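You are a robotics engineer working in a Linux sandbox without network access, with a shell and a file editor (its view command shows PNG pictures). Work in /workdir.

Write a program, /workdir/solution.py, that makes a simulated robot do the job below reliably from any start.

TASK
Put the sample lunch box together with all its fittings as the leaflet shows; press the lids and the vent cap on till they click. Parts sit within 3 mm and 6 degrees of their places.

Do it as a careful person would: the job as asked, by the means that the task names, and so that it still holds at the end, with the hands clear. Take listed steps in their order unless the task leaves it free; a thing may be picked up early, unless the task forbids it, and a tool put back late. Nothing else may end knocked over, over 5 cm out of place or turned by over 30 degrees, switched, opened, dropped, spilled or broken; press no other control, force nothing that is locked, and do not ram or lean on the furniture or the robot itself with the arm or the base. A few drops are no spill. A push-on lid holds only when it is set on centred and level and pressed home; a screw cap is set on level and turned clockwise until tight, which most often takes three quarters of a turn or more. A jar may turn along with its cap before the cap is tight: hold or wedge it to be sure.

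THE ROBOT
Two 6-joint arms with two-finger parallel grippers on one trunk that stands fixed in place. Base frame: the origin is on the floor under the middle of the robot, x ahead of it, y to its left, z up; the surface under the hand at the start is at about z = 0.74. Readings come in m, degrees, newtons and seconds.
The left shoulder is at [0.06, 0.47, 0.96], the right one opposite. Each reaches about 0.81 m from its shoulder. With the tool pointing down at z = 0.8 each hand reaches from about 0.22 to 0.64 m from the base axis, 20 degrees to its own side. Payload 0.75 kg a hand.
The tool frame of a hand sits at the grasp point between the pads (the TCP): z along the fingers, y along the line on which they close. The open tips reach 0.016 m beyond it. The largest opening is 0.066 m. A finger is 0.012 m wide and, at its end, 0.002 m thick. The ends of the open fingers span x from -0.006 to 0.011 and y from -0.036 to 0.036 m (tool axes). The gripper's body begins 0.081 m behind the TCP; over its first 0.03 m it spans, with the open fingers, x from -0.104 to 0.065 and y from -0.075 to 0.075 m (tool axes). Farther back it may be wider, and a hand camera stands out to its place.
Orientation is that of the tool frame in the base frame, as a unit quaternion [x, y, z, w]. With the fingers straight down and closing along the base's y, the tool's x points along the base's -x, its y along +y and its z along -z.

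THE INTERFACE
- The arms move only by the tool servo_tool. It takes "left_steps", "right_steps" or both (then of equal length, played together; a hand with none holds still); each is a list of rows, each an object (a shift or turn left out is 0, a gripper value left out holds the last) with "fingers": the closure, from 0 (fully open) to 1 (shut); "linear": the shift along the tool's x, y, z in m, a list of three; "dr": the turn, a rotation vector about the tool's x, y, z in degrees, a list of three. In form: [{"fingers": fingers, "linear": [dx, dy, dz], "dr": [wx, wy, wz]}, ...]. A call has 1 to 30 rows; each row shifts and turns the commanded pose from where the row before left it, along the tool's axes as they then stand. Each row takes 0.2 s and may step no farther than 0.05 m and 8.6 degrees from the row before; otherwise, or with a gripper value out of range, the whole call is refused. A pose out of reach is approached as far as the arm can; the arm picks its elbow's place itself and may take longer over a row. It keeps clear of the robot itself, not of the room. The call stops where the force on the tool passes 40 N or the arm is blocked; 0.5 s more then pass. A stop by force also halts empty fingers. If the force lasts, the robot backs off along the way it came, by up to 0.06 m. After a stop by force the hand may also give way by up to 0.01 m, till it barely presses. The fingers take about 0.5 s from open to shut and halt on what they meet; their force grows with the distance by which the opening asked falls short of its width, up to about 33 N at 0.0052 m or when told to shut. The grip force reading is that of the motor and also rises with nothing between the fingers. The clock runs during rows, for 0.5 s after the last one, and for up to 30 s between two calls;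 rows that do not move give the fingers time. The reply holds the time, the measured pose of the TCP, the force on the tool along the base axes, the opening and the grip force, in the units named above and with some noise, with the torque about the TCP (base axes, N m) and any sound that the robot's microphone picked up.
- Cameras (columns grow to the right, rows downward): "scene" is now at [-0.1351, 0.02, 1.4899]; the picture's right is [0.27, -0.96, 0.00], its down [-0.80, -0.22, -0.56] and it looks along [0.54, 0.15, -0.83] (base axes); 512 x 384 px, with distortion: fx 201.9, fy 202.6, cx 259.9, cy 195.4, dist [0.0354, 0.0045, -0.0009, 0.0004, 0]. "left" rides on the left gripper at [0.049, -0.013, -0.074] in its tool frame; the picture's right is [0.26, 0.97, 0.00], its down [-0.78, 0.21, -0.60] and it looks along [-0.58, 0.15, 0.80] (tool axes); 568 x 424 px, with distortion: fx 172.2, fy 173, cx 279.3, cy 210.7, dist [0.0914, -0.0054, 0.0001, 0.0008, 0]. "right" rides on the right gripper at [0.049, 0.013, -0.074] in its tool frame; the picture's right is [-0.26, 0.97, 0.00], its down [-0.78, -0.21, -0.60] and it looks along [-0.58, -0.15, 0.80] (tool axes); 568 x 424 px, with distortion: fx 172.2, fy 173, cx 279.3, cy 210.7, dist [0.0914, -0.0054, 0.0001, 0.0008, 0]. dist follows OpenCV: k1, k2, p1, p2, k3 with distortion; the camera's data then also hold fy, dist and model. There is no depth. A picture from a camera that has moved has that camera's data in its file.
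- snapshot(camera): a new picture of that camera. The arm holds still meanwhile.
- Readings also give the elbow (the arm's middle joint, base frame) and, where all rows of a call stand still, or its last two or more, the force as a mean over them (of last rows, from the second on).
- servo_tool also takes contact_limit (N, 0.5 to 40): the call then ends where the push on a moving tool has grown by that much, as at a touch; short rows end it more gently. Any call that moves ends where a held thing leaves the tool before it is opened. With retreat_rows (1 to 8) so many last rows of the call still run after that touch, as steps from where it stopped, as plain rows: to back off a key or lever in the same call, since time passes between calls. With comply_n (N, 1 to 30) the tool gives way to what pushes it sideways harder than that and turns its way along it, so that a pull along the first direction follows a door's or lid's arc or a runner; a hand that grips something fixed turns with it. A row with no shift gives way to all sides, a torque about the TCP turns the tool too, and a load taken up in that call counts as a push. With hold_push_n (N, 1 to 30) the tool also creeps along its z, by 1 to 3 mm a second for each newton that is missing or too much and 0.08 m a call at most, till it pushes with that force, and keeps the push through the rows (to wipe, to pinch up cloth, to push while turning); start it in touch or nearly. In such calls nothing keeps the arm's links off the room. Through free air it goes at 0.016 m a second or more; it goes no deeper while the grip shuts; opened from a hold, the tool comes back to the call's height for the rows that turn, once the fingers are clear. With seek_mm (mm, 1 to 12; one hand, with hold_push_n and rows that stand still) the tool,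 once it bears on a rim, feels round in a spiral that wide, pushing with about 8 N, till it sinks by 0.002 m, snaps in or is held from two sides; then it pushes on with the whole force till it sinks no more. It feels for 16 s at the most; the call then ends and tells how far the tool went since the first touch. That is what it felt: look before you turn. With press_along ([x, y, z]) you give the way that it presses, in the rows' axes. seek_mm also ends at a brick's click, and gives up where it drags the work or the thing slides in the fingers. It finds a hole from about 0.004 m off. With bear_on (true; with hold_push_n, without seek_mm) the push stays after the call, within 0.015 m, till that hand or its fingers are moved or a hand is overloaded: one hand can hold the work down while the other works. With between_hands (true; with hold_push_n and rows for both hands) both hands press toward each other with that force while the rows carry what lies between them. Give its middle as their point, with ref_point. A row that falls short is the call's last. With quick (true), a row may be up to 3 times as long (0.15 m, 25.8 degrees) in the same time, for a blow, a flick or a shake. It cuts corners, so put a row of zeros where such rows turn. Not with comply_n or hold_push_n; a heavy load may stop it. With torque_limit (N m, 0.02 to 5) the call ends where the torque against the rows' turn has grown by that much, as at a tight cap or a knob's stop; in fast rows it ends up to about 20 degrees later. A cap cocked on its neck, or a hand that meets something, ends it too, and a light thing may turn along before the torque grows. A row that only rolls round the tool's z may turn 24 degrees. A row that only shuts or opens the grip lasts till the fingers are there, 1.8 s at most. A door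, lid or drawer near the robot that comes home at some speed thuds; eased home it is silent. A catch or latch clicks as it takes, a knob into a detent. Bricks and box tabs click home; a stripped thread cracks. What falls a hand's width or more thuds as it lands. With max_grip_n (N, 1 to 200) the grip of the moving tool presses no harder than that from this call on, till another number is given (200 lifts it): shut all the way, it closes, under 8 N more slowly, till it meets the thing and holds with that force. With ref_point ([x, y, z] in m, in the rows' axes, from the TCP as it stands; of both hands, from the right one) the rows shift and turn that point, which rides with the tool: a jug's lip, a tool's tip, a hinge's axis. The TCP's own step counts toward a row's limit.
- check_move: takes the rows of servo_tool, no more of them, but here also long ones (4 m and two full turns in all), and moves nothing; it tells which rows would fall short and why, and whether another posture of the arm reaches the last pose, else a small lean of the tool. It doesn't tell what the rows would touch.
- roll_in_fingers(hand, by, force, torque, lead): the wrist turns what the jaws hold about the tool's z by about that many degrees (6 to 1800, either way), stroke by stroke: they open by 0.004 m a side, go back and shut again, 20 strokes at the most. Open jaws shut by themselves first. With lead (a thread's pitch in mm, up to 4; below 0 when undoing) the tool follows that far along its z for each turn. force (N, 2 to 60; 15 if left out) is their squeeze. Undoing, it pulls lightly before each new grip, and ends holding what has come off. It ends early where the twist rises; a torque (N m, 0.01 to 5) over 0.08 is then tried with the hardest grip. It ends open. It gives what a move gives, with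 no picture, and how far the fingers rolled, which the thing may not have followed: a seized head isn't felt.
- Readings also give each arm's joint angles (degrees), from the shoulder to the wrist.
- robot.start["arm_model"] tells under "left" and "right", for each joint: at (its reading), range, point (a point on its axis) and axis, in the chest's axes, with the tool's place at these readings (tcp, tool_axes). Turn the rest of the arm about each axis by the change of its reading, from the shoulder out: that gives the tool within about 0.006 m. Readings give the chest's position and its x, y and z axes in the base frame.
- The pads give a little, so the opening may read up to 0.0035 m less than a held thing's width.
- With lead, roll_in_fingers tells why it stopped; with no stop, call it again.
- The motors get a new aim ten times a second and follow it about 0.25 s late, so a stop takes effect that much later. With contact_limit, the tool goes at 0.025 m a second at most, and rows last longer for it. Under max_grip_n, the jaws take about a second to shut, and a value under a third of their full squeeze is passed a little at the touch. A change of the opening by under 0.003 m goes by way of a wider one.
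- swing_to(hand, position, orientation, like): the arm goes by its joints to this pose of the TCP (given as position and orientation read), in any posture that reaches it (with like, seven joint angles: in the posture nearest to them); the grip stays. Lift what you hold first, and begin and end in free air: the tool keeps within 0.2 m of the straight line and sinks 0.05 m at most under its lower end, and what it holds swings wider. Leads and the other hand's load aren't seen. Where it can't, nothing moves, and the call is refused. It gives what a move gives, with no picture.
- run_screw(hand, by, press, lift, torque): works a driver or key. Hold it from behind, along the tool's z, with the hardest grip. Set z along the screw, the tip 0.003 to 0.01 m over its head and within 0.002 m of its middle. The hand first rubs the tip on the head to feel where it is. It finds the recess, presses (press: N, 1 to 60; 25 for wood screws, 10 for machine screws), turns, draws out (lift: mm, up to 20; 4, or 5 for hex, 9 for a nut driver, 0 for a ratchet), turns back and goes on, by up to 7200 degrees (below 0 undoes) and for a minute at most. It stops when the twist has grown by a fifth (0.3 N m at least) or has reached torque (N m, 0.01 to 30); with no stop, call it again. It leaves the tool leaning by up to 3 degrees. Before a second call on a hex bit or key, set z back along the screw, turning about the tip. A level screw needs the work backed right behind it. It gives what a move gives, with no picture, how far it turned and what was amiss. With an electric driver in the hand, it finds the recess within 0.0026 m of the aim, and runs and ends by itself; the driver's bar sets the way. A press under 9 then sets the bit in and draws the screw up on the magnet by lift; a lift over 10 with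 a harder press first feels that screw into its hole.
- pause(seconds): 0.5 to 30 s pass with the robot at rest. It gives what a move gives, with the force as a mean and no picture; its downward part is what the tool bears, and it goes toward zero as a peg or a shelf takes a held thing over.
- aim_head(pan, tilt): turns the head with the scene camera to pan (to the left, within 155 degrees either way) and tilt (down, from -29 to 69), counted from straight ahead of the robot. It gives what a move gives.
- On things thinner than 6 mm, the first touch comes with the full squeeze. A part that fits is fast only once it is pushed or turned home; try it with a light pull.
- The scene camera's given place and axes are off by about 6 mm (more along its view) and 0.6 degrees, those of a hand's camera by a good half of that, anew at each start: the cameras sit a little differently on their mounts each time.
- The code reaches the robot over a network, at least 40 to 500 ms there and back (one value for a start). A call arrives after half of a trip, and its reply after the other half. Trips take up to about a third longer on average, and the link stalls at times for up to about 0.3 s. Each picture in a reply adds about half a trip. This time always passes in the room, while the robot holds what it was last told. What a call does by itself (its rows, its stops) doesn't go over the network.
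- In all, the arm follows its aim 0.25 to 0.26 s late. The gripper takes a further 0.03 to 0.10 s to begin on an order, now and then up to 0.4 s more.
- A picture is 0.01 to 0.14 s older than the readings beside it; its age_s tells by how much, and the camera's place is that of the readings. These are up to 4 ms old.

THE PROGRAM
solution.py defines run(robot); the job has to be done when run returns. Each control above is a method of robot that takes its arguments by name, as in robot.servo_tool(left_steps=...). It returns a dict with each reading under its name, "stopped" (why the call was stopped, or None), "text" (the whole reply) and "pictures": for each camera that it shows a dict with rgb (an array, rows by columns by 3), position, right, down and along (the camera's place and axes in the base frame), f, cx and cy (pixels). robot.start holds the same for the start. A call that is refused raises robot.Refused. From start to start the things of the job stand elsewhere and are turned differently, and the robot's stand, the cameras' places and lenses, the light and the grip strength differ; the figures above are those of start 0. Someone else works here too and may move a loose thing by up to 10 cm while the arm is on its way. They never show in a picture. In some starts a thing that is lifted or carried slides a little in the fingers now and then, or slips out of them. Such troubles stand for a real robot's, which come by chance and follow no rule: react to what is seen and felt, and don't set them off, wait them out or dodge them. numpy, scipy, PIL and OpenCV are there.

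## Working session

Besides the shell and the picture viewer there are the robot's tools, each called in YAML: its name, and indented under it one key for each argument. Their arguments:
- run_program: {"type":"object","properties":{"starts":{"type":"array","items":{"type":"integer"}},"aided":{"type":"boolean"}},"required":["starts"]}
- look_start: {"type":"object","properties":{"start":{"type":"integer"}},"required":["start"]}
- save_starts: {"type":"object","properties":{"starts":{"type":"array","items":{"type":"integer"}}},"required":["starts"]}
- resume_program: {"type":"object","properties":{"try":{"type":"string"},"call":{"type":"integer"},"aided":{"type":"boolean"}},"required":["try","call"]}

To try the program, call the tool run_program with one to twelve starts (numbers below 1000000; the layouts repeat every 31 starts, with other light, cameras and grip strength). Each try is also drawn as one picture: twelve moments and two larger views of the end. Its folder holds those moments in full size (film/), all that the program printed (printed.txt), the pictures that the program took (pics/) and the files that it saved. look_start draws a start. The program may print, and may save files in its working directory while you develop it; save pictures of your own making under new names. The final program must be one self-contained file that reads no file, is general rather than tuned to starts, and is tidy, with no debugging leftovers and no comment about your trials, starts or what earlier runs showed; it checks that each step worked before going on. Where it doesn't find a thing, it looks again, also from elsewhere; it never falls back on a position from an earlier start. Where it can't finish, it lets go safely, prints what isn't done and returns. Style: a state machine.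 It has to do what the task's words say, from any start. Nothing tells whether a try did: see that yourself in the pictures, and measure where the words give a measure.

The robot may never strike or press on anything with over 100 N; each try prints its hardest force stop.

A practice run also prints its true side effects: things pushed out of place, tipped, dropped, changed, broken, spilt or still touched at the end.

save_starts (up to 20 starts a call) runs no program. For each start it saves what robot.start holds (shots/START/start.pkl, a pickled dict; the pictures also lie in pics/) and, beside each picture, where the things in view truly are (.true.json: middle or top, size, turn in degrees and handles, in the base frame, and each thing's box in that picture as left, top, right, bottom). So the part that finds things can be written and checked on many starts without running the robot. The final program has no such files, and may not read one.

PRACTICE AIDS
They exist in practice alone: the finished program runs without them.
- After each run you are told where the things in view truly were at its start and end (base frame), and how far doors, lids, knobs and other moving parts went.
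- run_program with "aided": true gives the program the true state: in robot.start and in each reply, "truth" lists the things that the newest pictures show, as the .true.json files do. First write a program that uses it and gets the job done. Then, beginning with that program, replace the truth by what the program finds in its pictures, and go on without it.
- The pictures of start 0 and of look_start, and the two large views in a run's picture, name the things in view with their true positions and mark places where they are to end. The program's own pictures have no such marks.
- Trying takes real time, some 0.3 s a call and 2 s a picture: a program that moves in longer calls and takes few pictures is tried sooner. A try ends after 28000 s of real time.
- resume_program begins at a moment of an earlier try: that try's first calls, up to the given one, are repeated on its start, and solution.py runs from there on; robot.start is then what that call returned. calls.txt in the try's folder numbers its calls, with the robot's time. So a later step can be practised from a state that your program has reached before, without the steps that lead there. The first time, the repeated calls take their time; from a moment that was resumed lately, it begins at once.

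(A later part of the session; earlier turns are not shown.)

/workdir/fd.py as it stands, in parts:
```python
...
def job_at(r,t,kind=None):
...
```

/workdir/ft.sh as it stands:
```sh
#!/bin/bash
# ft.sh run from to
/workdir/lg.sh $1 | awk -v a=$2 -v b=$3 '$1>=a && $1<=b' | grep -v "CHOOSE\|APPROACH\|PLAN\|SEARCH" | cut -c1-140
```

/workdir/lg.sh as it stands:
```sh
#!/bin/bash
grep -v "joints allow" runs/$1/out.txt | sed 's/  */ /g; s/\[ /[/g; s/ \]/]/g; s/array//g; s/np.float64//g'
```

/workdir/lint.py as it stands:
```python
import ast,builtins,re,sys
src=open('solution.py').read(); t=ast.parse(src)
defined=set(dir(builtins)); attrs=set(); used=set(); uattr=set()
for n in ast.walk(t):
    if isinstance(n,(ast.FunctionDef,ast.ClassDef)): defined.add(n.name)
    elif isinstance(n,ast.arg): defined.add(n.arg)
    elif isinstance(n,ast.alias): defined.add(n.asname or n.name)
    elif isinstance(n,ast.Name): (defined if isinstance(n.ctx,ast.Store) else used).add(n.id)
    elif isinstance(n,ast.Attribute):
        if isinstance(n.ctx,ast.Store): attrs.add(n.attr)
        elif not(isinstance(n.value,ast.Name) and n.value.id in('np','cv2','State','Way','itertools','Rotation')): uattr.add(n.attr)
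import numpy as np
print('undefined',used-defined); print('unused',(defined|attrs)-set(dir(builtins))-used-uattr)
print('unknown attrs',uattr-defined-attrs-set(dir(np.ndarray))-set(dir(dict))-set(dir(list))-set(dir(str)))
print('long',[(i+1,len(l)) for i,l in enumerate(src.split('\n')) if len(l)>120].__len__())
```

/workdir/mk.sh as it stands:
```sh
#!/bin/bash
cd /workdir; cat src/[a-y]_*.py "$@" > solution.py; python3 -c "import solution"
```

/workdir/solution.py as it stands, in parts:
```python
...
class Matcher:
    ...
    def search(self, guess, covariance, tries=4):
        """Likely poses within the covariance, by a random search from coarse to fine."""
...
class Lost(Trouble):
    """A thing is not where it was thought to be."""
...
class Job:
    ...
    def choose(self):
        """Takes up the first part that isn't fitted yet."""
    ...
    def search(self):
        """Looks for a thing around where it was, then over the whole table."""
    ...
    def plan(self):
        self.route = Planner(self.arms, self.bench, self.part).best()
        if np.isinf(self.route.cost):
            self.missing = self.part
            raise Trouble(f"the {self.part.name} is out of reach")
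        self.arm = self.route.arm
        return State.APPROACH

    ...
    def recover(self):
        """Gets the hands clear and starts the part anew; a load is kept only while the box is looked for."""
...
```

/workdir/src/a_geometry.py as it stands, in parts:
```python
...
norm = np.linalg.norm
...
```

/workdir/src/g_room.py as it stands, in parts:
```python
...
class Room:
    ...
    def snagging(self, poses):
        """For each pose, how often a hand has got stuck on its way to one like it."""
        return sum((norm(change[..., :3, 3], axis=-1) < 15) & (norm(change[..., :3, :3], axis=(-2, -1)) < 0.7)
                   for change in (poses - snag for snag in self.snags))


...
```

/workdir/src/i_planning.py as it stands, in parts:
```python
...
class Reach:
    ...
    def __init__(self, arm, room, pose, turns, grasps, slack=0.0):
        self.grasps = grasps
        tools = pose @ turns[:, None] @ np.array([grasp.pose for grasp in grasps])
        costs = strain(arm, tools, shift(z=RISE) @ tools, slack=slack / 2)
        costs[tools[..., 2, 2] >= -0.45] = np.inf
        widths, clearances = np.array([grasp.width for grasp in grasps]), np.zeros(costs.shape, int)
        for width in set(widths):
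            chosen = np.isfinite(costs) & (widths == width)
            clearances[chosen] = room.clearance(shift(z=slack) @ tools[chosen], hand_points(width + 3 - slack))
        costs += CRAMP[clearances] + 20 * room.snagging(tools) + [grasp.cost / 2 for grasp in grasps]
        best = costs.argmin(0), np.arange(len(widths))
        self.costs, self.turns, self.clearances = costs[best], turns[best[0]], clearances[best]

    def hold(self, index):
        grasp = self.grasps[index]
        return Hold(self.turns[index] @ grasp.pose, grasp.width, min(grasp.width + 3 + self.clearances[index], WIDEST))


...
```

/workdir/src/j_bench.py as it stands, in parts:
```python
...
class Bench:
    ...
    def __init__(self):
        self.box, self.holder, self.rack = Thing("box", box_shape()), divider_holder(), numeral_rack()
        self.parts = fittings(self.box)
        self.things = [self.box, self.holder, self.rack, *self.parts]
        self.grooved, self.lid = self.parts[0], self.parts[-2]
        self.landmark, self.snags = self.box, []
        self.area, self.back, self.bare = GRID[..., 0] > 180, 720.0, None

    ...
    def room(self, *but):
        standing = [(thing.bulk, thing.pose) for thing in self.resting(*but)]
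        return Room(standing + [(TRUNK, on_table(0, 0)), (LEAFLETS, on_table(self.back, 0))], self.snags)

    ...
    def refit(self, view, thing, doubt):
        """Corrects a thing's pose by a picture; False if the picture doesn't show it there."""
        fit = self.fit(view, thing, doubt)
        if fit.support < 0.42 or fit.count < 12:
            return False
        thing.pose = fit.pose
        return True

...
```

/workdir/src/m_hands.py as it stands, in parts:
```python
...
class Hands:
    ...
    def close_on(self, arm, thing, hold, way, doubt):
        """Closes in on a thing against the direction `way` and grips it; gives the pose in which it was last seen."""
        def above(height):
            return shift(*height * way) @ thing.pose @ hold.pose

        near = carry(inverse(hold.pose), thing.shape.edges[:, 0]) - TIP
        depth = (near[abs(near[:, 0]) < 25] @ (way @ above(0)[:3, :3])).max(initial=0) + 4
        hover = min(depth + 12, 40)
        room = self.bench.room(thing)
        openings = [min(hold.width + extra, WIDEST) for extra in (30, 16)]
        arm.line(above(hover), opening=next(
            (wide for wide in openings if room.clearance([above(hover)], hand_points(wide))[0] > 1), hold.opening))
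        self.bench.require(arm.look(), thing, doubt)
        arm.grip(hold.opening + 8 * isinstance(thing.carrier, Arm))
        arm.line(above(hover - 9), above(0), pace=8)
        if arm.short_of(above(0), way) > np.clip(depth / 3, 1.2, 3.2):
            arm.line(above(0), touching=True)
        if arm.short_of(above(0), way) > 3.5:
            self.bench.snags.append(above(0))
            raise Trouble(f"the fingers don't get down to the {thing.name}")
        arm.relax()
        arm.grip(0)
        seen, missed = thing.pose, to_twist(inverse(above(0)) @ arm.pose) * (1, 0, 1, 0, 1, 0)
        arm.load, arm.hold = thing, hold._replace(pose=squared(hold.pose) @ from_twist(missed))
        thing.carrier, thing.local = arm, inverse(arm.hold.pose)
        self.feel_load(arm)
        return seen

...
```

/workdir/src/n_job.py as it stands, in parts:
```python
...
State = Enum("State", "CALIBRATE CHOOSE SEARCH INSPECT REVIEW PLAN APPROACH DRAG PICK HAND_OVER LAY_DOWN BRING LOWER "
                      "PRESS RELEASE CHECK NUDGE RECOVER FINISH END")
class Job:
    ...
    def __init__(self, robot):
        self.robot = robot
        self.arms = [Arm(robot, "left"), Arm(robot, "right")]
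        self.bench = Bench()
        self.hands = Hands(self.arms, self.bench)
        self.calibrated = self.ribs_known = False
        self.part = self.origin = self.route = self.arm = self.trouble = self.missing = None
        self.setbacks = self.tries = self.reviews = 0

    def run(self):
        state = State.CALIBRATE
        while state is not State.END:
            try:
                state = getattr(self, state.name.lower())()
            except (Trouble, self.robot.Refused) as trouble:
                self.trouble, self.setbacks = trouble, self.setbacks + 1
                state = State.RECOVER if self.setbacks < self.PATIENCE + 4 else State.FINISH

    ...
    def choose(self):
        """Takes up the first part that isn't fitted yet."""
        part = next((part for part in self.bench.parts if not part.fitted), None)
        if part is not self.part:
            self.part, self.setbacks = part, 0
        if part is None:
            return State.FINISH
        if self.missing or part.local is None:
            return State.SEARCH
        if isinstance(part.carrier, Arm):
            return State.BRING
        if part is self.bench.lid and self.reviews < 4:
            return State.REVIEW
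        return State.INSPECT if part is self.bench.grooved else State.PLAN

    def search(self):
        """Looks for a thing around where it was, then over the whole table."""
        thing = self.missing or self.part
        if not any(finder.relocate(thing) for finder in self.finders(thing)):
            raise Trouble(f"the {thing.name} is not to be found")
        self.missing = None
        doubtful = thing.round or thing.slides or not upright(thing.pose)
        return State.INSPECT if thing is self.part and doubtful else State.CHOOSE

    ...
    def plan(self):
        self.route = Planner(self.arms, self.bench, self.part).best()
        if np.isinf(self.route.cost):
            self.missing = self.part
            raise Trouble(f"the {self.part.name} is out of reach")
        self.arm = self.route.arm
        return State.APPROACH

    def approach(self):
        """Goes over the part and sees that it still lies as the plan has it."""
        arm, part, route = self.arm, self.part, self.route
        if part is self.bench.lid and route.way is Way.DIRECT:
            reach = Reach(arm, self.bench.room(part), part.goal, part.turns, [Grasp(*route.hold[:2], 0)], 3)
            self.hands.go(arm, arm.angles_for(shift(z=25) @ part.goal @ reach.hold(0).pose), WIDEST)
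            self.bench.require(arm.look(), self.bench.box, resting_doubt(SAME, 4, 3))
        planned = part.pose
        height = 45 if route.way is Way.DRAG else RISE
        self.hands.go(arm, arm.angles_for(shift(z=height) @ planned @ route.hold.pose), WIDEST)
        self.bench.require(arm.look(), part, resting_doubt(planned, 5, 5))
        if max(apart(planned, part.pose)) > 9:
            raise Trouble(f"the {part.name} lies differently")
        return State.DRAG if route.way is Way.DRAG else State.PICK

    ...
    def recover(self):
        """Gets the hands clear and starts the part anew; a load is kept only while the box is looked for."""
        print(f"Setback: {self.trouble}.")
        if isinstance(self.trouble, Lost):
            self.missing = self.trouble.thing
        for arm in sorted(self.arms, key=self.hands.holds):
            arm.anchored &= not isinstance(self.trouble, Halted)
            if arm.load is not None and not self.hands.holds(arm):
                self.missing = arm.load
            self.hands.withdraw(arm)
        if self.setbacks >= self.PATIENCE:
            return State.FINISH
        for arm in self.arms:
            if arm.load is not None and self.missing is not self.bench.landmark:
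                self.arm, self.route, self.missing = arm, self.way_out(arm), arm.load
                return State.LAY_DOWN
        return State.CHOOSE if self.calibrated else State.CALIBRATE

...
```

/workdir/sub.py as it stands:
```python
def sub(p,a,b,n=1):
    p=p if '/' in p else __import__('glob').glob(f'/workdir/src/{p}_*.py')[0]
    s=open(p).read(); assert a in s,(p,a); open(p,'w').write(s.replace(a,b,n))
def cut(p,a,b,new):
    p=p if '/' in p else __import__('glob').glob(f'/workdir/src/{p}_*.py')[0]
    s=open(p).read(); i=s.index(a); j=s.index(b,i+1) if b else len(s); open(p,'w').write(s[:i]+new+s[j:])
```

run_program:
  starts: [180,176,189,169]
  aided: true

```text
start 180: the program ran to its end; ended at 1012 s after 537 calls; force stops 0; side effects: none; picture: runs/040_start180/film.png
truly, at the start (base frame, m): sample lunch box middle [0.48, 0.01, 0.771], turned -90.0 degrees; grooved divider middle [0.366, 0.198, 0.762], turned 78.0 degrees; short divider middle [0.325, 0.207, 0.762], turned -102.0 degrees; orange sauce pot middle [0.315, -0.117, 0.754], turned -17.0 degrees; purple sauce pot middle [0.355, -0.223, 0.754], turned -31.0 degrees; cutlery rest middle [0.55, 0.268, 0.744], turned 42.0 degrees; thick spoon middle [0.313, 0.015, 0.746], turned -103.0 degrees; thick fork middle [0.377, 0.005, 0.746], turned -96.0 degrees; orange pot lid middle [0.504, -0.152, 0.746], turned -31.0 degrees; purple pot lid middle [0.601, -0.163, 0.746], turned 49.0 degrees; lunch box lid middle [0.62, 0.01, 0.757], turned -90.0 degrees; vent cap middle [0.413, -0.209, 0.748], turned -137.0 degrees; divider holder middle [0.347, 0.202, 0.748], turned -102.0 degrees; two numeral middle [0.385, -0.317, 0.78], turned -90.0 degrees; yuan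 sign middle [0.465, -0.317, 0.78], turned -90.0 degrees; seven numeral middle [0.385, -0.373, 0.78], turned -90.0 degrees
truly, at the end (base frame, m): sample lunch box middle [0.478, 0.002, 0.771], turned -88.0 degrees; grooved divider middle [0.477, -0.004, 0.761], turned 2.0 degrees; orange sauce pot middle [0.45, -0.05, 0.758], turned 168.0 degrees; cutlery rest middle [0.477, 0.002, 0.783], turned -88.0 degrees; thick spoon middle [0.463, 0.001, 0.789], turned -88.0 degrees; thick fork middle [0.491, 0.003, 0.789], turned -88.0 degrees; orange pot lid middle [0.45, -0.05, 0.77], turned -29.0 degrees; purple pot lid middle [0.508, -0.048, 0.77], turned -20.0 degrees; lunch box lid middle [0.478, 0.002, 0.813], turned -88.0 degrees; vent cap middle [0.478, 0.002, 0.83], turned 176.0 degrees; seven numeral middle [0.385, -0.373, 0.78], turned -90.0 degrees; numeral rail middle [0.35, -0.56, 0.758], turned -90.0 degrees; two numeral middle [0.385, -0.317, 0.78], turned -90.0 degrees; yellow pane middle [0.532, 0.555, 0.811], turned -90.0 degrees; nine numeral middle [0.465, -0.373, 0.78], turned -90.0 degrees; lantern roof middle [0.405, 0.61, 0.775], turned -90.0 degrees
Setback: the left arm was halted (stopped in row 7 (left hand): the held thing left the tool; the commanded pose is now the measured one).
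Setback: the left arm was halted (stopped in row 4 (left hand): the held thing left the tool; the commanded pose is now the measured one).
Setback: the left arm was halted (stopped in row 8 (left hand): the held thing left the tool; the commanded pose is now the measured one).
The lunch box is put together.

start 176: the program ran to its end; ended at 1198 s after 675 calls; force stops 0; side effects: none; picture: runs/040_start176/film.png
truly, at the start (base frame, m): sample lunch box middle [0.43, 0.06, 0.771], turned -90.0 degrees; grooved divider middle [0.236, 0.211, 0.744], turned -86.0 degrees; short divider middle [0.316, 0.256, 0.762], turned -83.0 degrees; orange sauce pot middle [0.503, -0.082, 0.754], turned -103.0 degrees; purple sauce pot middle [0.328, -0.075, 0.754], turned 163.0 degrees; cutlery rest middle [0.547, 0.274, 0.744], turned -152.0 degrees; thick spoon middle [0.252, 0.048, 0.746], turned -85.0 degrees; thick fork middle [0.321, 0.087, 0.746], turned -88.0 degrees; orange pot lid middle [0.469, -0.183, 0.746], turned -172.0 degrees; purple pot lid middle [0.612, -0.092, 0.746], turned 103.0 degrees; lunch box lid middle [0.587, 0.083, 0.757], turned -89.0 degrees; vent cap middle [0.596, -0.161, 0.748], turned 126.0 degrees; yuan sign middle [0.415, -0.267, 0.78], turned -90.0 degrees; two numeral middle [0.335, -0.267, 0.78], turned -90.0 degrees; four numeral middle [0.495, -0.267, 0.78], turned -90.0 degrees; nine numeral middle [0.415, -0.323, 0.78], turned -90.0 degrees
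truly, at the end (base frame, m): sample lunch box middle [0.437, 0.07, 0.771], turned -92.0 degrees; grooved divider middle [0.437, 0.065, 0.761], turned -2.0 degrees; orange sauce pot middle [0.406, 0.021, 0.758], turned -154.0 degrees; cutlery rest middle [0.437, 0.071, 0.783], turned 88.0 degrees; thick spoon middle [0.424, 0.071, 0.789], turned -91.0 degrees; thick fork middle [0.449, 0.071, 0.789], turned -91.0 degrees; orange pot lid middle [0.406, 0.021, 0.77], turned 177.0 degrees; purple pot lid middle [0.464, 0.018, 0.77], turned 59.0 degrees; lunch box lid middle [0.437, 0.07, 0.813], turned -92.0 degrees; vent cap middle [0.437, 0.07, 0.83], turned -157.0 degrees; numeral rail middle [0.3, -0.51, 0.758], turned -90.0 degrees; seven numeral middle [0.335, -0.323, 0.78], turned -90.0 degrees; price stand base middle [0.425, -0.51, 0.751], turned -90.0 degrees; nine numeral middle [0.415, -0.323, 0.78], turned -90.0 degrees; yellow pane middle [0.481, 0.605, 0.811], turned -90.0 degrees; two numeral middle [0.335, -0.267, 0.78], turned -90.0 degrees
Setback: the short divider doesn't go into its place.
The lunch box is put together.

start 189: the program ran to its end; ended at 951 s after 464 calls; force stops 0; side effects: none; picture: runs/040_start189/film.png
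truly, at the start (base frame, m): sample lunch box middle [0.43, 0.06, 0.771], turned -90.0 degrees; grooved divider middle [0.388, 0.222, 0.744], turned 171.0 degrees; short divider middle [0.256, 0.275, 0.762], turned -89.0 degrees; orange sauce pot middle [0.349, -0.088, 0.754], turned -151.0 degrees; purple sauce pot middle [0.425, -0.086, 0.754], turned 115.0 degrees; cutlery rest middle [0.565, 0.29, 0.744], turned 95.0 degrees; thick spoon middle [0.406, -0.171, 0.746], turned -13.0 degrees; thick fork middle [0.304, 0.073, 0.746], turned -109.0 degrees; orange pot lid middle [0.268, -0.192, 0.746], turned 141.0 degrees; purple pot lid middle [0.542, -0.082, 0.746], turned -23.0 degrees; lunch box lid middle [0.57, 0.06, 0.757], turned -90.0 degrees; vent cap middle [0.572, -0.149, 0.748], turned -131.0 degrees; two numeral middle [0.335, -0.267, 0.78], turned -90.0 degrees; yuan sign middle [0.415, -0.267, 0.78], turned -90.0 degrees; divider holder middle [0.278, 0.275, 0.748], turned -89.0 degrees; seven numeral middle [0.335, -0.323, 0.78], turned -90.0 degrees
truly, at the end (base frame, m): sample lunch box middle [0.427, 0.056, 0.771], turned -90.0 degrees; grooved divider middle [0.427, 0.051, 0.761], turned 0.0 degrees; orange sauce pot middle [0.398, 0.005, 0.758], turned 167.0 degrees; cutlery rest middle [0.427, 0.055, 0.783], turned 90.0 degrees; thick spoon middle [0.414, 0.055, 0.789], turned -90.0 degrees; thick fork middle [0.441, 0.055, 0.789], turned -90.0 degrees; orange pot lid middle [0.398, 0.005, 0.77], turned -41.0 degrees; purple pot lid middle [0.456, 0.005, 0.77], turned -93.0 degrees; lunch box lid middle [0.427, 0.056, 0.813], turned -90.0 degrees; vent cap middle [0.427, 0.056, 0.83], turned -64.0 degrees; numeral rail middle [0.3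, -0.51, 0.758], turned -90.0 degrees; seven numeral middle [0.335, -0.323, 0.78], turned -90.0 degrees; yellow pane middle [0.482, 0.605, 0.811], turned -90.0 degrees; price stand base middle [0.425, -0.51, 0.751], turned -90.0 degrees; nine numeral middle [0.415, -0.323, 0.78], turned -90.0 degrees; yellow pane middle [0.523, 0.605, 0.811], turned -90.0 degrees
Setback: the fork is not where it was.
The lunch box is put together.

start 169: the program ran to its end; ended at 983 s after 536 calls; force stops 0; side effects: none; picture: runs/040_start169/film.png
truly, at the start (base frame, m): sample lunch box middle [0.48, 0.01, 0.771], turned -90.0 degrees; grooved divider middle [0.64, 0.242, 0.744], turned -120.0 degrees; short divider middle [0.322, 0.192, 0.762], turned -97.0 degrees; orange sauce pot middle [0.49, -0.212, 0.754], turned 146.0 degrees; purple sauce pot middle [0.318, -0.219, 0.754], turned -18.0 degrees; cutlery rest middle [0.5, 0.281, 0.744], turned -65.0 degrees; thick spoon middle [0.316, 0.028, 0.746], turned -84.0 degrees; thick fork middle [0.374, 0.021, 0.746], turned -79.0 degrees; orange pot lid middle [0.569, -0.175, 0.746], turned -173.0 degrees; purple pot lid middle [0.402, -0.163, 0.746], turned -97.0 degrees; lunch box lid middle [0.62, 0.01, 0.757], turned -90.0 degrees; vent cap middle [0.409, -0.252, 0.748], turned 44.0 degrees; divider holder middle [0.344, 0.19, 0.748], turned -97.0 degrees; two numeral middle [0.385, -0.317, 0.78], turned -90.0 degrees; yuan sign middle [0.465, -0.317, 0.78], turned -90.0 degrees; seven numeral middle [0.385, -0.373, 0.78], turned -90.0 degrees
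truly, at the end (base frame, m): sample lunch box middle [0.49, 0.009, 0.771], turned -89.0 degrees; grooved divider middle [0.49, 0.004, 0.761], turned 0.0 degrees; orange sauce pot middle [0.46, -0.042, 0.758], turned -32.0 degrees; cutlery rest middle [0.489, 0.009, 0.783], turned -89.0 degrees; thick spoon middle [0.477, 0.009, 0.789], turned -89.0 degrees; thick fork middle [0.504, 0.011, 0.789], turned -90.0 degrees; orange pot lid middle [0.46, -0.042, 0.77], turned 148.0 degrees; purple pot lid middle [0.519, -0.041, 0.77], turned 114.0 degrees; lunch box lid middle [0.49, 0.009, 0.813], turned -89.0 degrees; vent cap middle [0.49, 0.009, 0.83], turned -75.0 degrees; seven numeral middle [0.385, -0.373, 0.78], turned -90.0 degrees; numeral rail middle [0.35, -0.56, 0.758], turned -90.0 degrees; nine numeral middle [0.465, -0.373, 0.78], turned -90.0 degrees; two numeral middle [0.385, -0.317, 0.78], turned -90.0 degrees; yellow pane middle [0.531, 0.555, 0.811], turned -90.0 degrees; lantern roof middle [0.405, 0.61, 0.775], turned -90.0 degrees
The lunch box is put together.
```

```bash
cd /workdir; grep "RECOVER\|TEXT st\|thud" runs/040_*/out.txt | cut -c6-170
```

```text
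040_start176/out.txt:467 RECOVER !! the short divider doesn't go into its place
040_start180/out.txt:486    TEXT stopped in row 7 (left hand): the held thing left the tool; the commanded pose is now the measured one
040_start180/out.txt:486 RECOVER !! the left arm was halted (stopped in row 7 (left hand): the held thing left the tool; the commanded pose is now the measured one)
040_start180/out.txt:554    TEXT stopped in row 4 (left hand): the held thing left the tool; the commanded pose is now the measured one
040_start180/out.txt:554 RECOVER !! the left arm was halted (stopped in row 4 (left hand): the held thing left the tool; the commanded pose is now the measured one)
040_start180/out.txt:858    TEXT stopped in row 8 (left hand): the held thing left the tool; the commanded pose is now the measured one
040_start180/out.txt:858 RECOVER !! the left arm was halted (stopped in row 8 (left hand): the held thing left the tool; the commanded pose is now the measured one)
040_start189/out.txt:642 RECOVER !! the fork is not where it was
```

```bash
cd /workdir && ./ft.sh 040_start176 345 425 | cut -c1-125 | grep -v "loose\|grip" | head -48; grep RESULT runs/040_start176/out.txt | cut -c1-100; grep snapshot runs/038_start180/calls.txt | tail -42 | awk '{printf "%s@%d ",$1,$2}'; ls runs/038_start180/pics | grep png | sort -n | tail -42 | tr '\n' ' '
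```

```text
345 line dz -14 miss [0.3 -0.5 3.5] w 2.9
346 line dz -0 miss [0.8 -0.3 -0.3] w 2.9
347 line dz -0 miss [0.4 -0.2 0.1] w 2.9
347 RELEASE
351 line dz 70 miss [-0.5 0.1 -1.4] w 13.8
351 CHECK
352 fit#36 box 0.81 362 d [0.7 -1.9 -0.1 0. 0.3 -0.1] err [1.9 -2.2 0.5] tilt 0
352 fit#36 grooved divider 0.77 123 d [0.6 0.1 0. 0. -0. 0.4] err [2.4 -2.7 0.4] tilt 0
352 RESULT grooved divider True tries 1 [5. 0. 21.] 90.00 0 [4. 39.]
352 route DIRECT left 0.00 open 14 at [0. 0. 28.5] tilt 0.03
366 fit#37 short divider 0.69 95 d [-0.6 -1.1 0. -0. 0. 0.4] err [3.9 -1.5 0.4] tilt 0
366 PICK
368 line dz -48 miss [0.1 0.6 -0.2] w 33.8
368 fit#38 short divider 0.66 107 d [0.2 -0.2 0.2 0. 0. -0.1] err [4.1 -1.7 0.6] tilt 0
371 line dz -21 miss [-0.4 0.2 -0.5] w 13.8
375 line dz 70 miss [0.1 0.8 -0.4] w 2.9
375 fit#39 short divider tight 0.50 71 d [-0.1 1.1 1. 0.6 -0.1 -0.2] err [4.3 -1.9 0.9] tilt 0
375 BRING
385 fit#40 short divider tight 0.72 70 d [0.1 -1.5 0. -1. -0.4 0.2] err [3.3 -2.3 -0.2] tilt 1
385 fit#40 box 0.95 176 d [-0.3 0.6 0.1 -0. -0. 0.1] err [1.6 -1.6 0.7] tilt 0
387 line dz -24 miss [-0.3 0. -0.9] w 2.9
387 LOWER
388 line dz -0 miss [0.3 -0. -1.5] w 2.9
388 fit#41 short divider tight 0.65 68 d [0.1 -0.1 -0.8 3.7 -0.6 0.4] err [2.5 -0.2 -0.7] tilt 1
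388 fit#41 box 0.87 164 d [-0.1 0.1 -0.2 -0. -0. -0.1] err [1.5 -1.5 0.4] tilt 0
391 line dz -6 miss [-0.7 0.6 -0.6] w 2.9
393 line dz -8 miss [0.5 -0.1 3.1] w 2.9
395 line dz -17 miss [2.5 -1.4 7.1] w 2.9
395 LOWER
396 line dz 24 miss [0.9 -0.4 1.1] w 2.9
396 fit#42 short divider tight 0.61 73 d [-0.2 -2.9 -2.7 -5.1 -0.6 0.6] err [3.1 0.1 -0.6] tilt 20
396 fit#42 box 0.72 213 d [1.9 -2.5 -0.1 -0.1 -0. 0.2] err [2.5 -2. 0.5] tilt 0
400 line dz -7 miss [0.6 -0.1 -0.9] w 2.9
401 line dz -8 miss [-0.7 0.1 -1.6] w 2.9
403 line dz -12 miss [0.8 -0.2 3.9] w 2.9
403 LOWER
404 line dz 27 miss [-0.6 0.1 -1.1] w 2.9
404 fit#43 short divider tight 0.58 67 d [-0.1 -2.5 -0.6 -2.3 0. 0.2] err [3.1 -0.9 -2.6] tilt 20
404 fit#43 box 0.89 167 d [0.7 -2. -0. -0.1 -0. -0.1] err [2.2 -2. 0.6] tilt 0
407 line dz -6 miss [-0.9 0.1 -0.2] w 2.9
408 line dz -9 miss [-0.2 -0.4 -1.] w 2.9
410 line dz -13 miss [0.9 -1.3 5.] w 2.9
410 LOWER
411 line dz 26 miss [0.1 0.9 -1.1] w 2.9
411 fit#44 short divider tight 0.63 68 d [-0.1 -1.9 -1.1 -0.9 0. 0.3] err [2.8 0.3 -2.6] tilt 17
411 fit#44 box 0.87 168 d [1.4 3.1 0.1 -0. -0. -0.7] err [1.6 -1.9 0.7] tilt 0
413 line dz -7 miss [0.5 0.4 -0.3] w 2.9
415 line dz -9 miss [-1.5 1.3 -2.] w 2.9
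352 RESULT grooved divider True tries 1 [ 5.  0. 21.] 90.00 0 [ 4. 39.]
544 RESULT short divider True tries 1 [-43.    0.5  21. ] 1.00 0 [ 4. 39.]
581 RESULT orange pot True tries 1 [ 50.  -28.3  18. ] -63.00 0 [ 4. 32.]
622 RESULT purple pot True tries 1 [51.  28.8 18. ] -90.00 0 [ 4. 32.]
662 RESULT orange pot lid True tries 1 [ 50.  -28.3  30. ] -91.00 0 [24. 36.]
697 RESULT purple pot lid True tries 1 [51.  29.8 30. ] 151.00 0 [24. 36.]
750 RESULT cutlery rest True tries 1 [ 0.  0. 43.] 179.00 0 [39. 48.]
792 RESULT spoon False tries 1 [  0.5 -13.   49. ] 1.00 0 [43. 56.]
826 RESULT spoon False tries 1 [  0.4 -12.   49. ] 0.00 0 [43. 56.]
858 RESULT spoon False tries 1 [  0.5 -13.   49. ] 1.00 0 [43. 56.]
886 RESULT spoon False tries 1 [  0.5 -13.   49. ] 0.00 0 [43. 56.]
915 RESULT spoon True tries 1 [ -0.5 -13.   49. ] 1.00 0 [43. 56.]
959 RESULT fork True tries 1 [ 0.6 12.  49. ] 1.00 0 [43. 56.]
997 RESULT fork False tries 1 [ 0.6 12.  49. ] 1.00 0 [43. 56.]
1023 RESULT fork False tries 1 [-0.4 12.  49. ] 2.00 0 [43. 56.]
1049 RESULT fork False tries 1 [ 1.6 12.1 49. ] 0.00 0 [43. 56.]
1079 RESULT fork True tries 1 [-0.4 12.  49. ] 1.00 0 [43. 56.]
1152 RESULT box lid True tries 1 [ 0.  0. 73.] 0.00 0 [55. 90.]
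1192 RESULT vent cap True tries 1 [ 0.  0. 90.] -65.00 0 [82. 98.]
474@962 480@977 494@994 497@998 500@1001 503@1006 507@1012 513@1028 516@1053 520@1066 525@1078 528@1081 530@1083 534@1091 538@1105 542@1136 545@1140 548@1148 551@1151 553@1153 557@1161 561@1175 564@1192 568@1206 571@1213 574@1217 576@1219 580@1227 584@1240 588@1265 591@1269 593@1271 599@1280 602@1284 605@1288 618@1307 623@1318 625@1320 631@1327 635@1338 638@1342 645@1351 520_right.png 526_left.png 540_left.png 544_left.png 547_left.png 550_left.png 554_left.png 560_right.png 564_right.png 568_right.png 573_left.png 576_left.png 578_left.png 582_left.png 586_left.png 591_left.png 594_left.png 597_left.png 600_left.png 602_left.png 606_left.png 610_left.png 614_left.png 618_left.png 621_left.png 624_left.png 626_left.png 630_left.png 634_left.png 639_left.png 642_left.png 644_left.png 650_left.png 653_left.png 656_left.png 669_left.png 674_right.png 676_right.png 682_right.png 687_right.png 690_right.png 697_right.png 
```

```bash
cd /workdir && python3 - <<'E'
import cv2,numpy as np,glob
ims=[]
for n in (540,544,547,550,568,573,576,578,594,597,600,602,621,624,626,644):
    f=glob.glob(f'runs/038_start180/pics/{n}_*.png')[0]; im=cv2.resize(cv2.imread(f),None,fx=.66,fy=.66,interpolation=cv2.INTER_AREA); cv2.putText(im,f.split('/')[-1],(3,14),0,.5,(0,255,0)); ims.append(im)
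cv2.imwrite('v/a.png',np.vstack([np.hstack(ims[i:i+4]) for i in range(0,len(ims),4)]))
E
```

```text
(no output)
```

View /workdir/v/a.png

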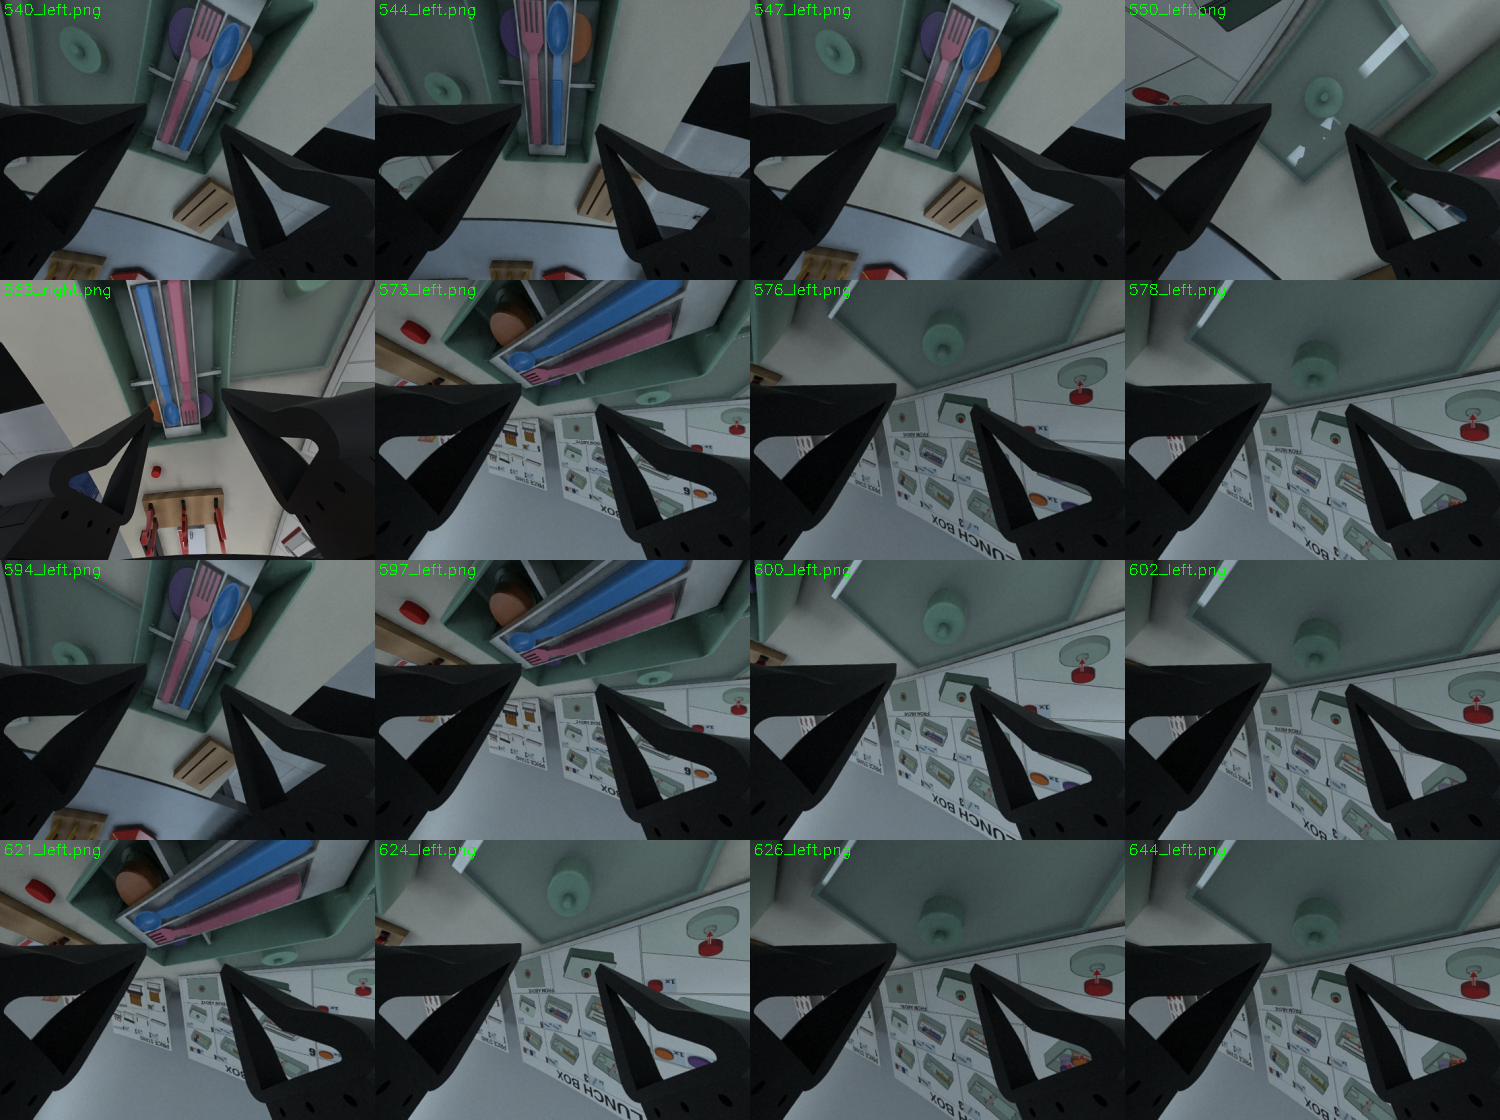

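```bash
cd /workdir && cp -r src old/src_038 && cat > e.py <<'E'
from sub import *
sub('m','''            self.bench.snags.append(above(0))
''','')
sub('g','how often a hand has got stuck on its way to one like it.','how often a hand has failed on its way to one like it.')
sub('i','20 * room.snagging(tools) +','8 * room.snagging(tools) ** 2 +')
sub('j','''        self.landmark, self.snags = self.box, []
''','''        self.landmark, self.snags, self.false_alarms = self.box, [], []
''')
sub('j','''        """Corrects a thing's pose by a picture; False if the picture doesn't show it there."""
        fit = self.fit(view, thing, doubt)
        if fit.support < 0.42 or fit.count < 12:''','''        """Corrects a thing's pose if a picture shows it there; after false alarms a fainter outline will do."""
        fit = self.fit(view, thing, doubt)
        if fit.support < 0.42 * 0.8 ** self.false_alarms.count(thing) or fit.count < 12:''')
sub('n','''self.trouble = self.missing = None
''','''self.trouble = self.failed = self.missing = None
''')
sub('n','''self.trouble, self.setbacks = trouble, self.setbacks + 1''','''self.trouble, self.failed, self.setbacks = trouble, state, self.setbacks + 1''')
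sub('n','''            self.part, self.setbacks = part, 0
''','''            self.part, self.setbacks, self.trouble = part, 0, None
            self.bench.false_alarms.clear()
''')
sub('n','''        thing = self.missing or self.part
''','''        thing = self.missing or self.part
        before = thing.middle if isinstance(self.trouble, Lost) and thing.placed else np.inf
''')
sub('n','''        self.missing = None
        doubtful''','''        if norm(thing.middle - before) < 5:
            self.bench.false_alarms.append(thing)
        self.missing = None
        doubtful''')
sub('n','''            self.missing = self.trouble.thing
''','''            self.missing = self.trouble.thing
        if self.failed in (State.APPROACH, State.PICK) and self.arm.load is None:
            self.bench.snags.append(self.origin @ self.route.hold.pose)
''')
sub('n','''        self.arm = self.route.arm
''','''        self.arm, self.origin = self.route.arm, self.part.pose
''')
sub('n','''        arm, part, route = self.arm, self.part, self.route
''','''        arm, part, route, planned = self.arm, self.part, self.route, self.origin
''')
sub('n','''        planned = part.pose
''','')
E
python3 e.py; grep -n "self.trouble\|self.origin" src/*.py
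```

```text
src/n_job.py:25:        self.part = self.origin = self.route = self.arm = self.trouble = self.failed = self.missing = None
src/n_job.py:34:                self.trouble, self.failed, self.setbacks = trouble, state, self.setbacks + 1
src/n_job.py:82:            self.part, self.setbacks, self.trouble = part, 0, None
src/n_job.py:97:        before = thing.middle if isinstance(self.trouble, Lost) and thing.placed else np.inf
src/n_job.py:156:        self.arm, self.origin = self.route.arm, self.part.pose
src/n_job.py:161:        arm, part, route, planned = self.arm, self.part, self.route, self.origin
src/n_job.py:179:        self.origin = self.part.pose
src/n_job.py:257:        print(f"Setback: {self.trouble}.")
src/n_job.py:258:        if isinstance(self.trouble, Lost):
src/n_job.py:259:            self.missing = self.trouble.thing
src/n_job.py:261:            self.bench.snags.append(self.origin @ self.route.hold.pose)
src/n_job.py:263:            arm.anchored &= not isinstance(self.trouble, Halted)
src/n_job.py:278:        return route if np.isfinite(route.cost) else route._replace(spot=self.origin)
src/n_job.py:291:        print(f"Not fitted: {', '.join(undone)}, as {self.trouble}." if undone else "The lunch box is put together.")
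```

```bash
cd /workdir && cat > e.py <<'E'
from sub import *
sub('n','''        print(f"Not fitted: {', '.join(undone)}, as {self.trouble}." if undone''','''        reason = self.trouble or "it took too many tries"
        print(f"Not fitted: {', '.join(undone)}, as {reason}." if undone''')
E
python3 e.py; diff -r old/src_038 src | grep '^>' | cut -c1-130; cat > t.py <<'E'
from fd import *
# dry run of a false alarm: the same place is found again
j,t=job_at('040_start169',2000,'approach'); j.bench.false_alarms=[]; j.failed=State.PICK; j.trouble=Lost(j.part); j.setbacks=1
j.origin=j.part.pose; j.hands.withdraw=lambda a:0; j.finders=lambda t:[types.SimpleNamespace(relocate=lambda t:True)]
for k in range(3):
    print(j.recover(),j.choose(),j.search(),j.plan(),[t.name for t in j.bench.false_alarms],round(j.route.cost,1),j.arm.side,j.route.way,(j.origin@j.route.hold.pose)[:3,1:3].T.ravel())
E
OMP_NUM_THREADS=1 python3 t.py; ./mk.sh && python3 lint.py | grep -v attrs; wc -l solution.py
```

```text
>         """For each pose, how often a hand has failed on its way to one like it."""
>         costs += CRAMP[clearances] + 8 * room.snagging(tools) ** 2 + [grasp.cost / 2 for grasp in grasps]
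>         self.landmark, self.snags, self.false_alarms = self.box, [], []
>         """Corrects a thing's pose if a picture shows it there; after false alarms a fainter outline will do."""
>         if fit.support < 0.42 * 0.8 ** self.false_alarms.count(thing) or fit.count < 12:
>         self.part = self.origin = self.route = self.arm = self.trouble = self.failed = self.missing = None
>                 self.trouble, self.failed, self.setbacks = trouble, state, self.setbacks + 1
>             self.part, self.setbacks, self.trouble = part, 0, None
>             self.bench.false_alarms.clear()
>         before = thing.middle if isinstance(self.trouble, Lost) and thing.placed else np.inf
>         if norm(thing.middle - before) < 5:
>             self.bench.false_alarms.append(thing)
>         self.arm, self.origin = self.route.arm, self.part.pose
>         arm, part, route, planned = self.arm, self.part, self.route, self.origin
>         if self.failed in (State.APPROACH, State.PICK) and self.arm.load is None:
>             self.bench.snags.append(self.origin @ self.route.hold.pose)
>         reason = self.trouble or "it took too many tries"
>         print(f"Not fitted: {', '.join(undone)}, as {reason}." if undone else "The lunch box is put together.")
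Setback: the vent cap is not where it was.
State.CHOOSE State.SEARCH State.INSPECT State.APPROACH ['vent cap'] 3.8 right Way.DIRECT [-0.8  0.6 -0.  -0.3 -0.3 -0.9]
Setback: the vent cap is not where it was.
State.CHOOSE State.SEARCH State.INSPECT State.APPROACH ['vent cap', 'vent cap'] 3.8 right Way.DIRECT [-1.   0.2 -0.  -0.1 -0.4 -0.9]
Setback: the vent cap is not where it was.
State.CHOOSE State.SEARCH State.INSPECT State.APPROACH ['vent cap', 'vent cap', 'vent cap'] 3.8 right Way.DIRECT [-0.9 -0.3 -0.   0.1 -0.4 -0.9]
undefined {'trouble'}
unused {'press', 'review', 'release', 'check', 'choose', 'approach', 'finish', 'calibrate', '_', 'recover', 'inspect'}
long 0
2214 solution.py
```

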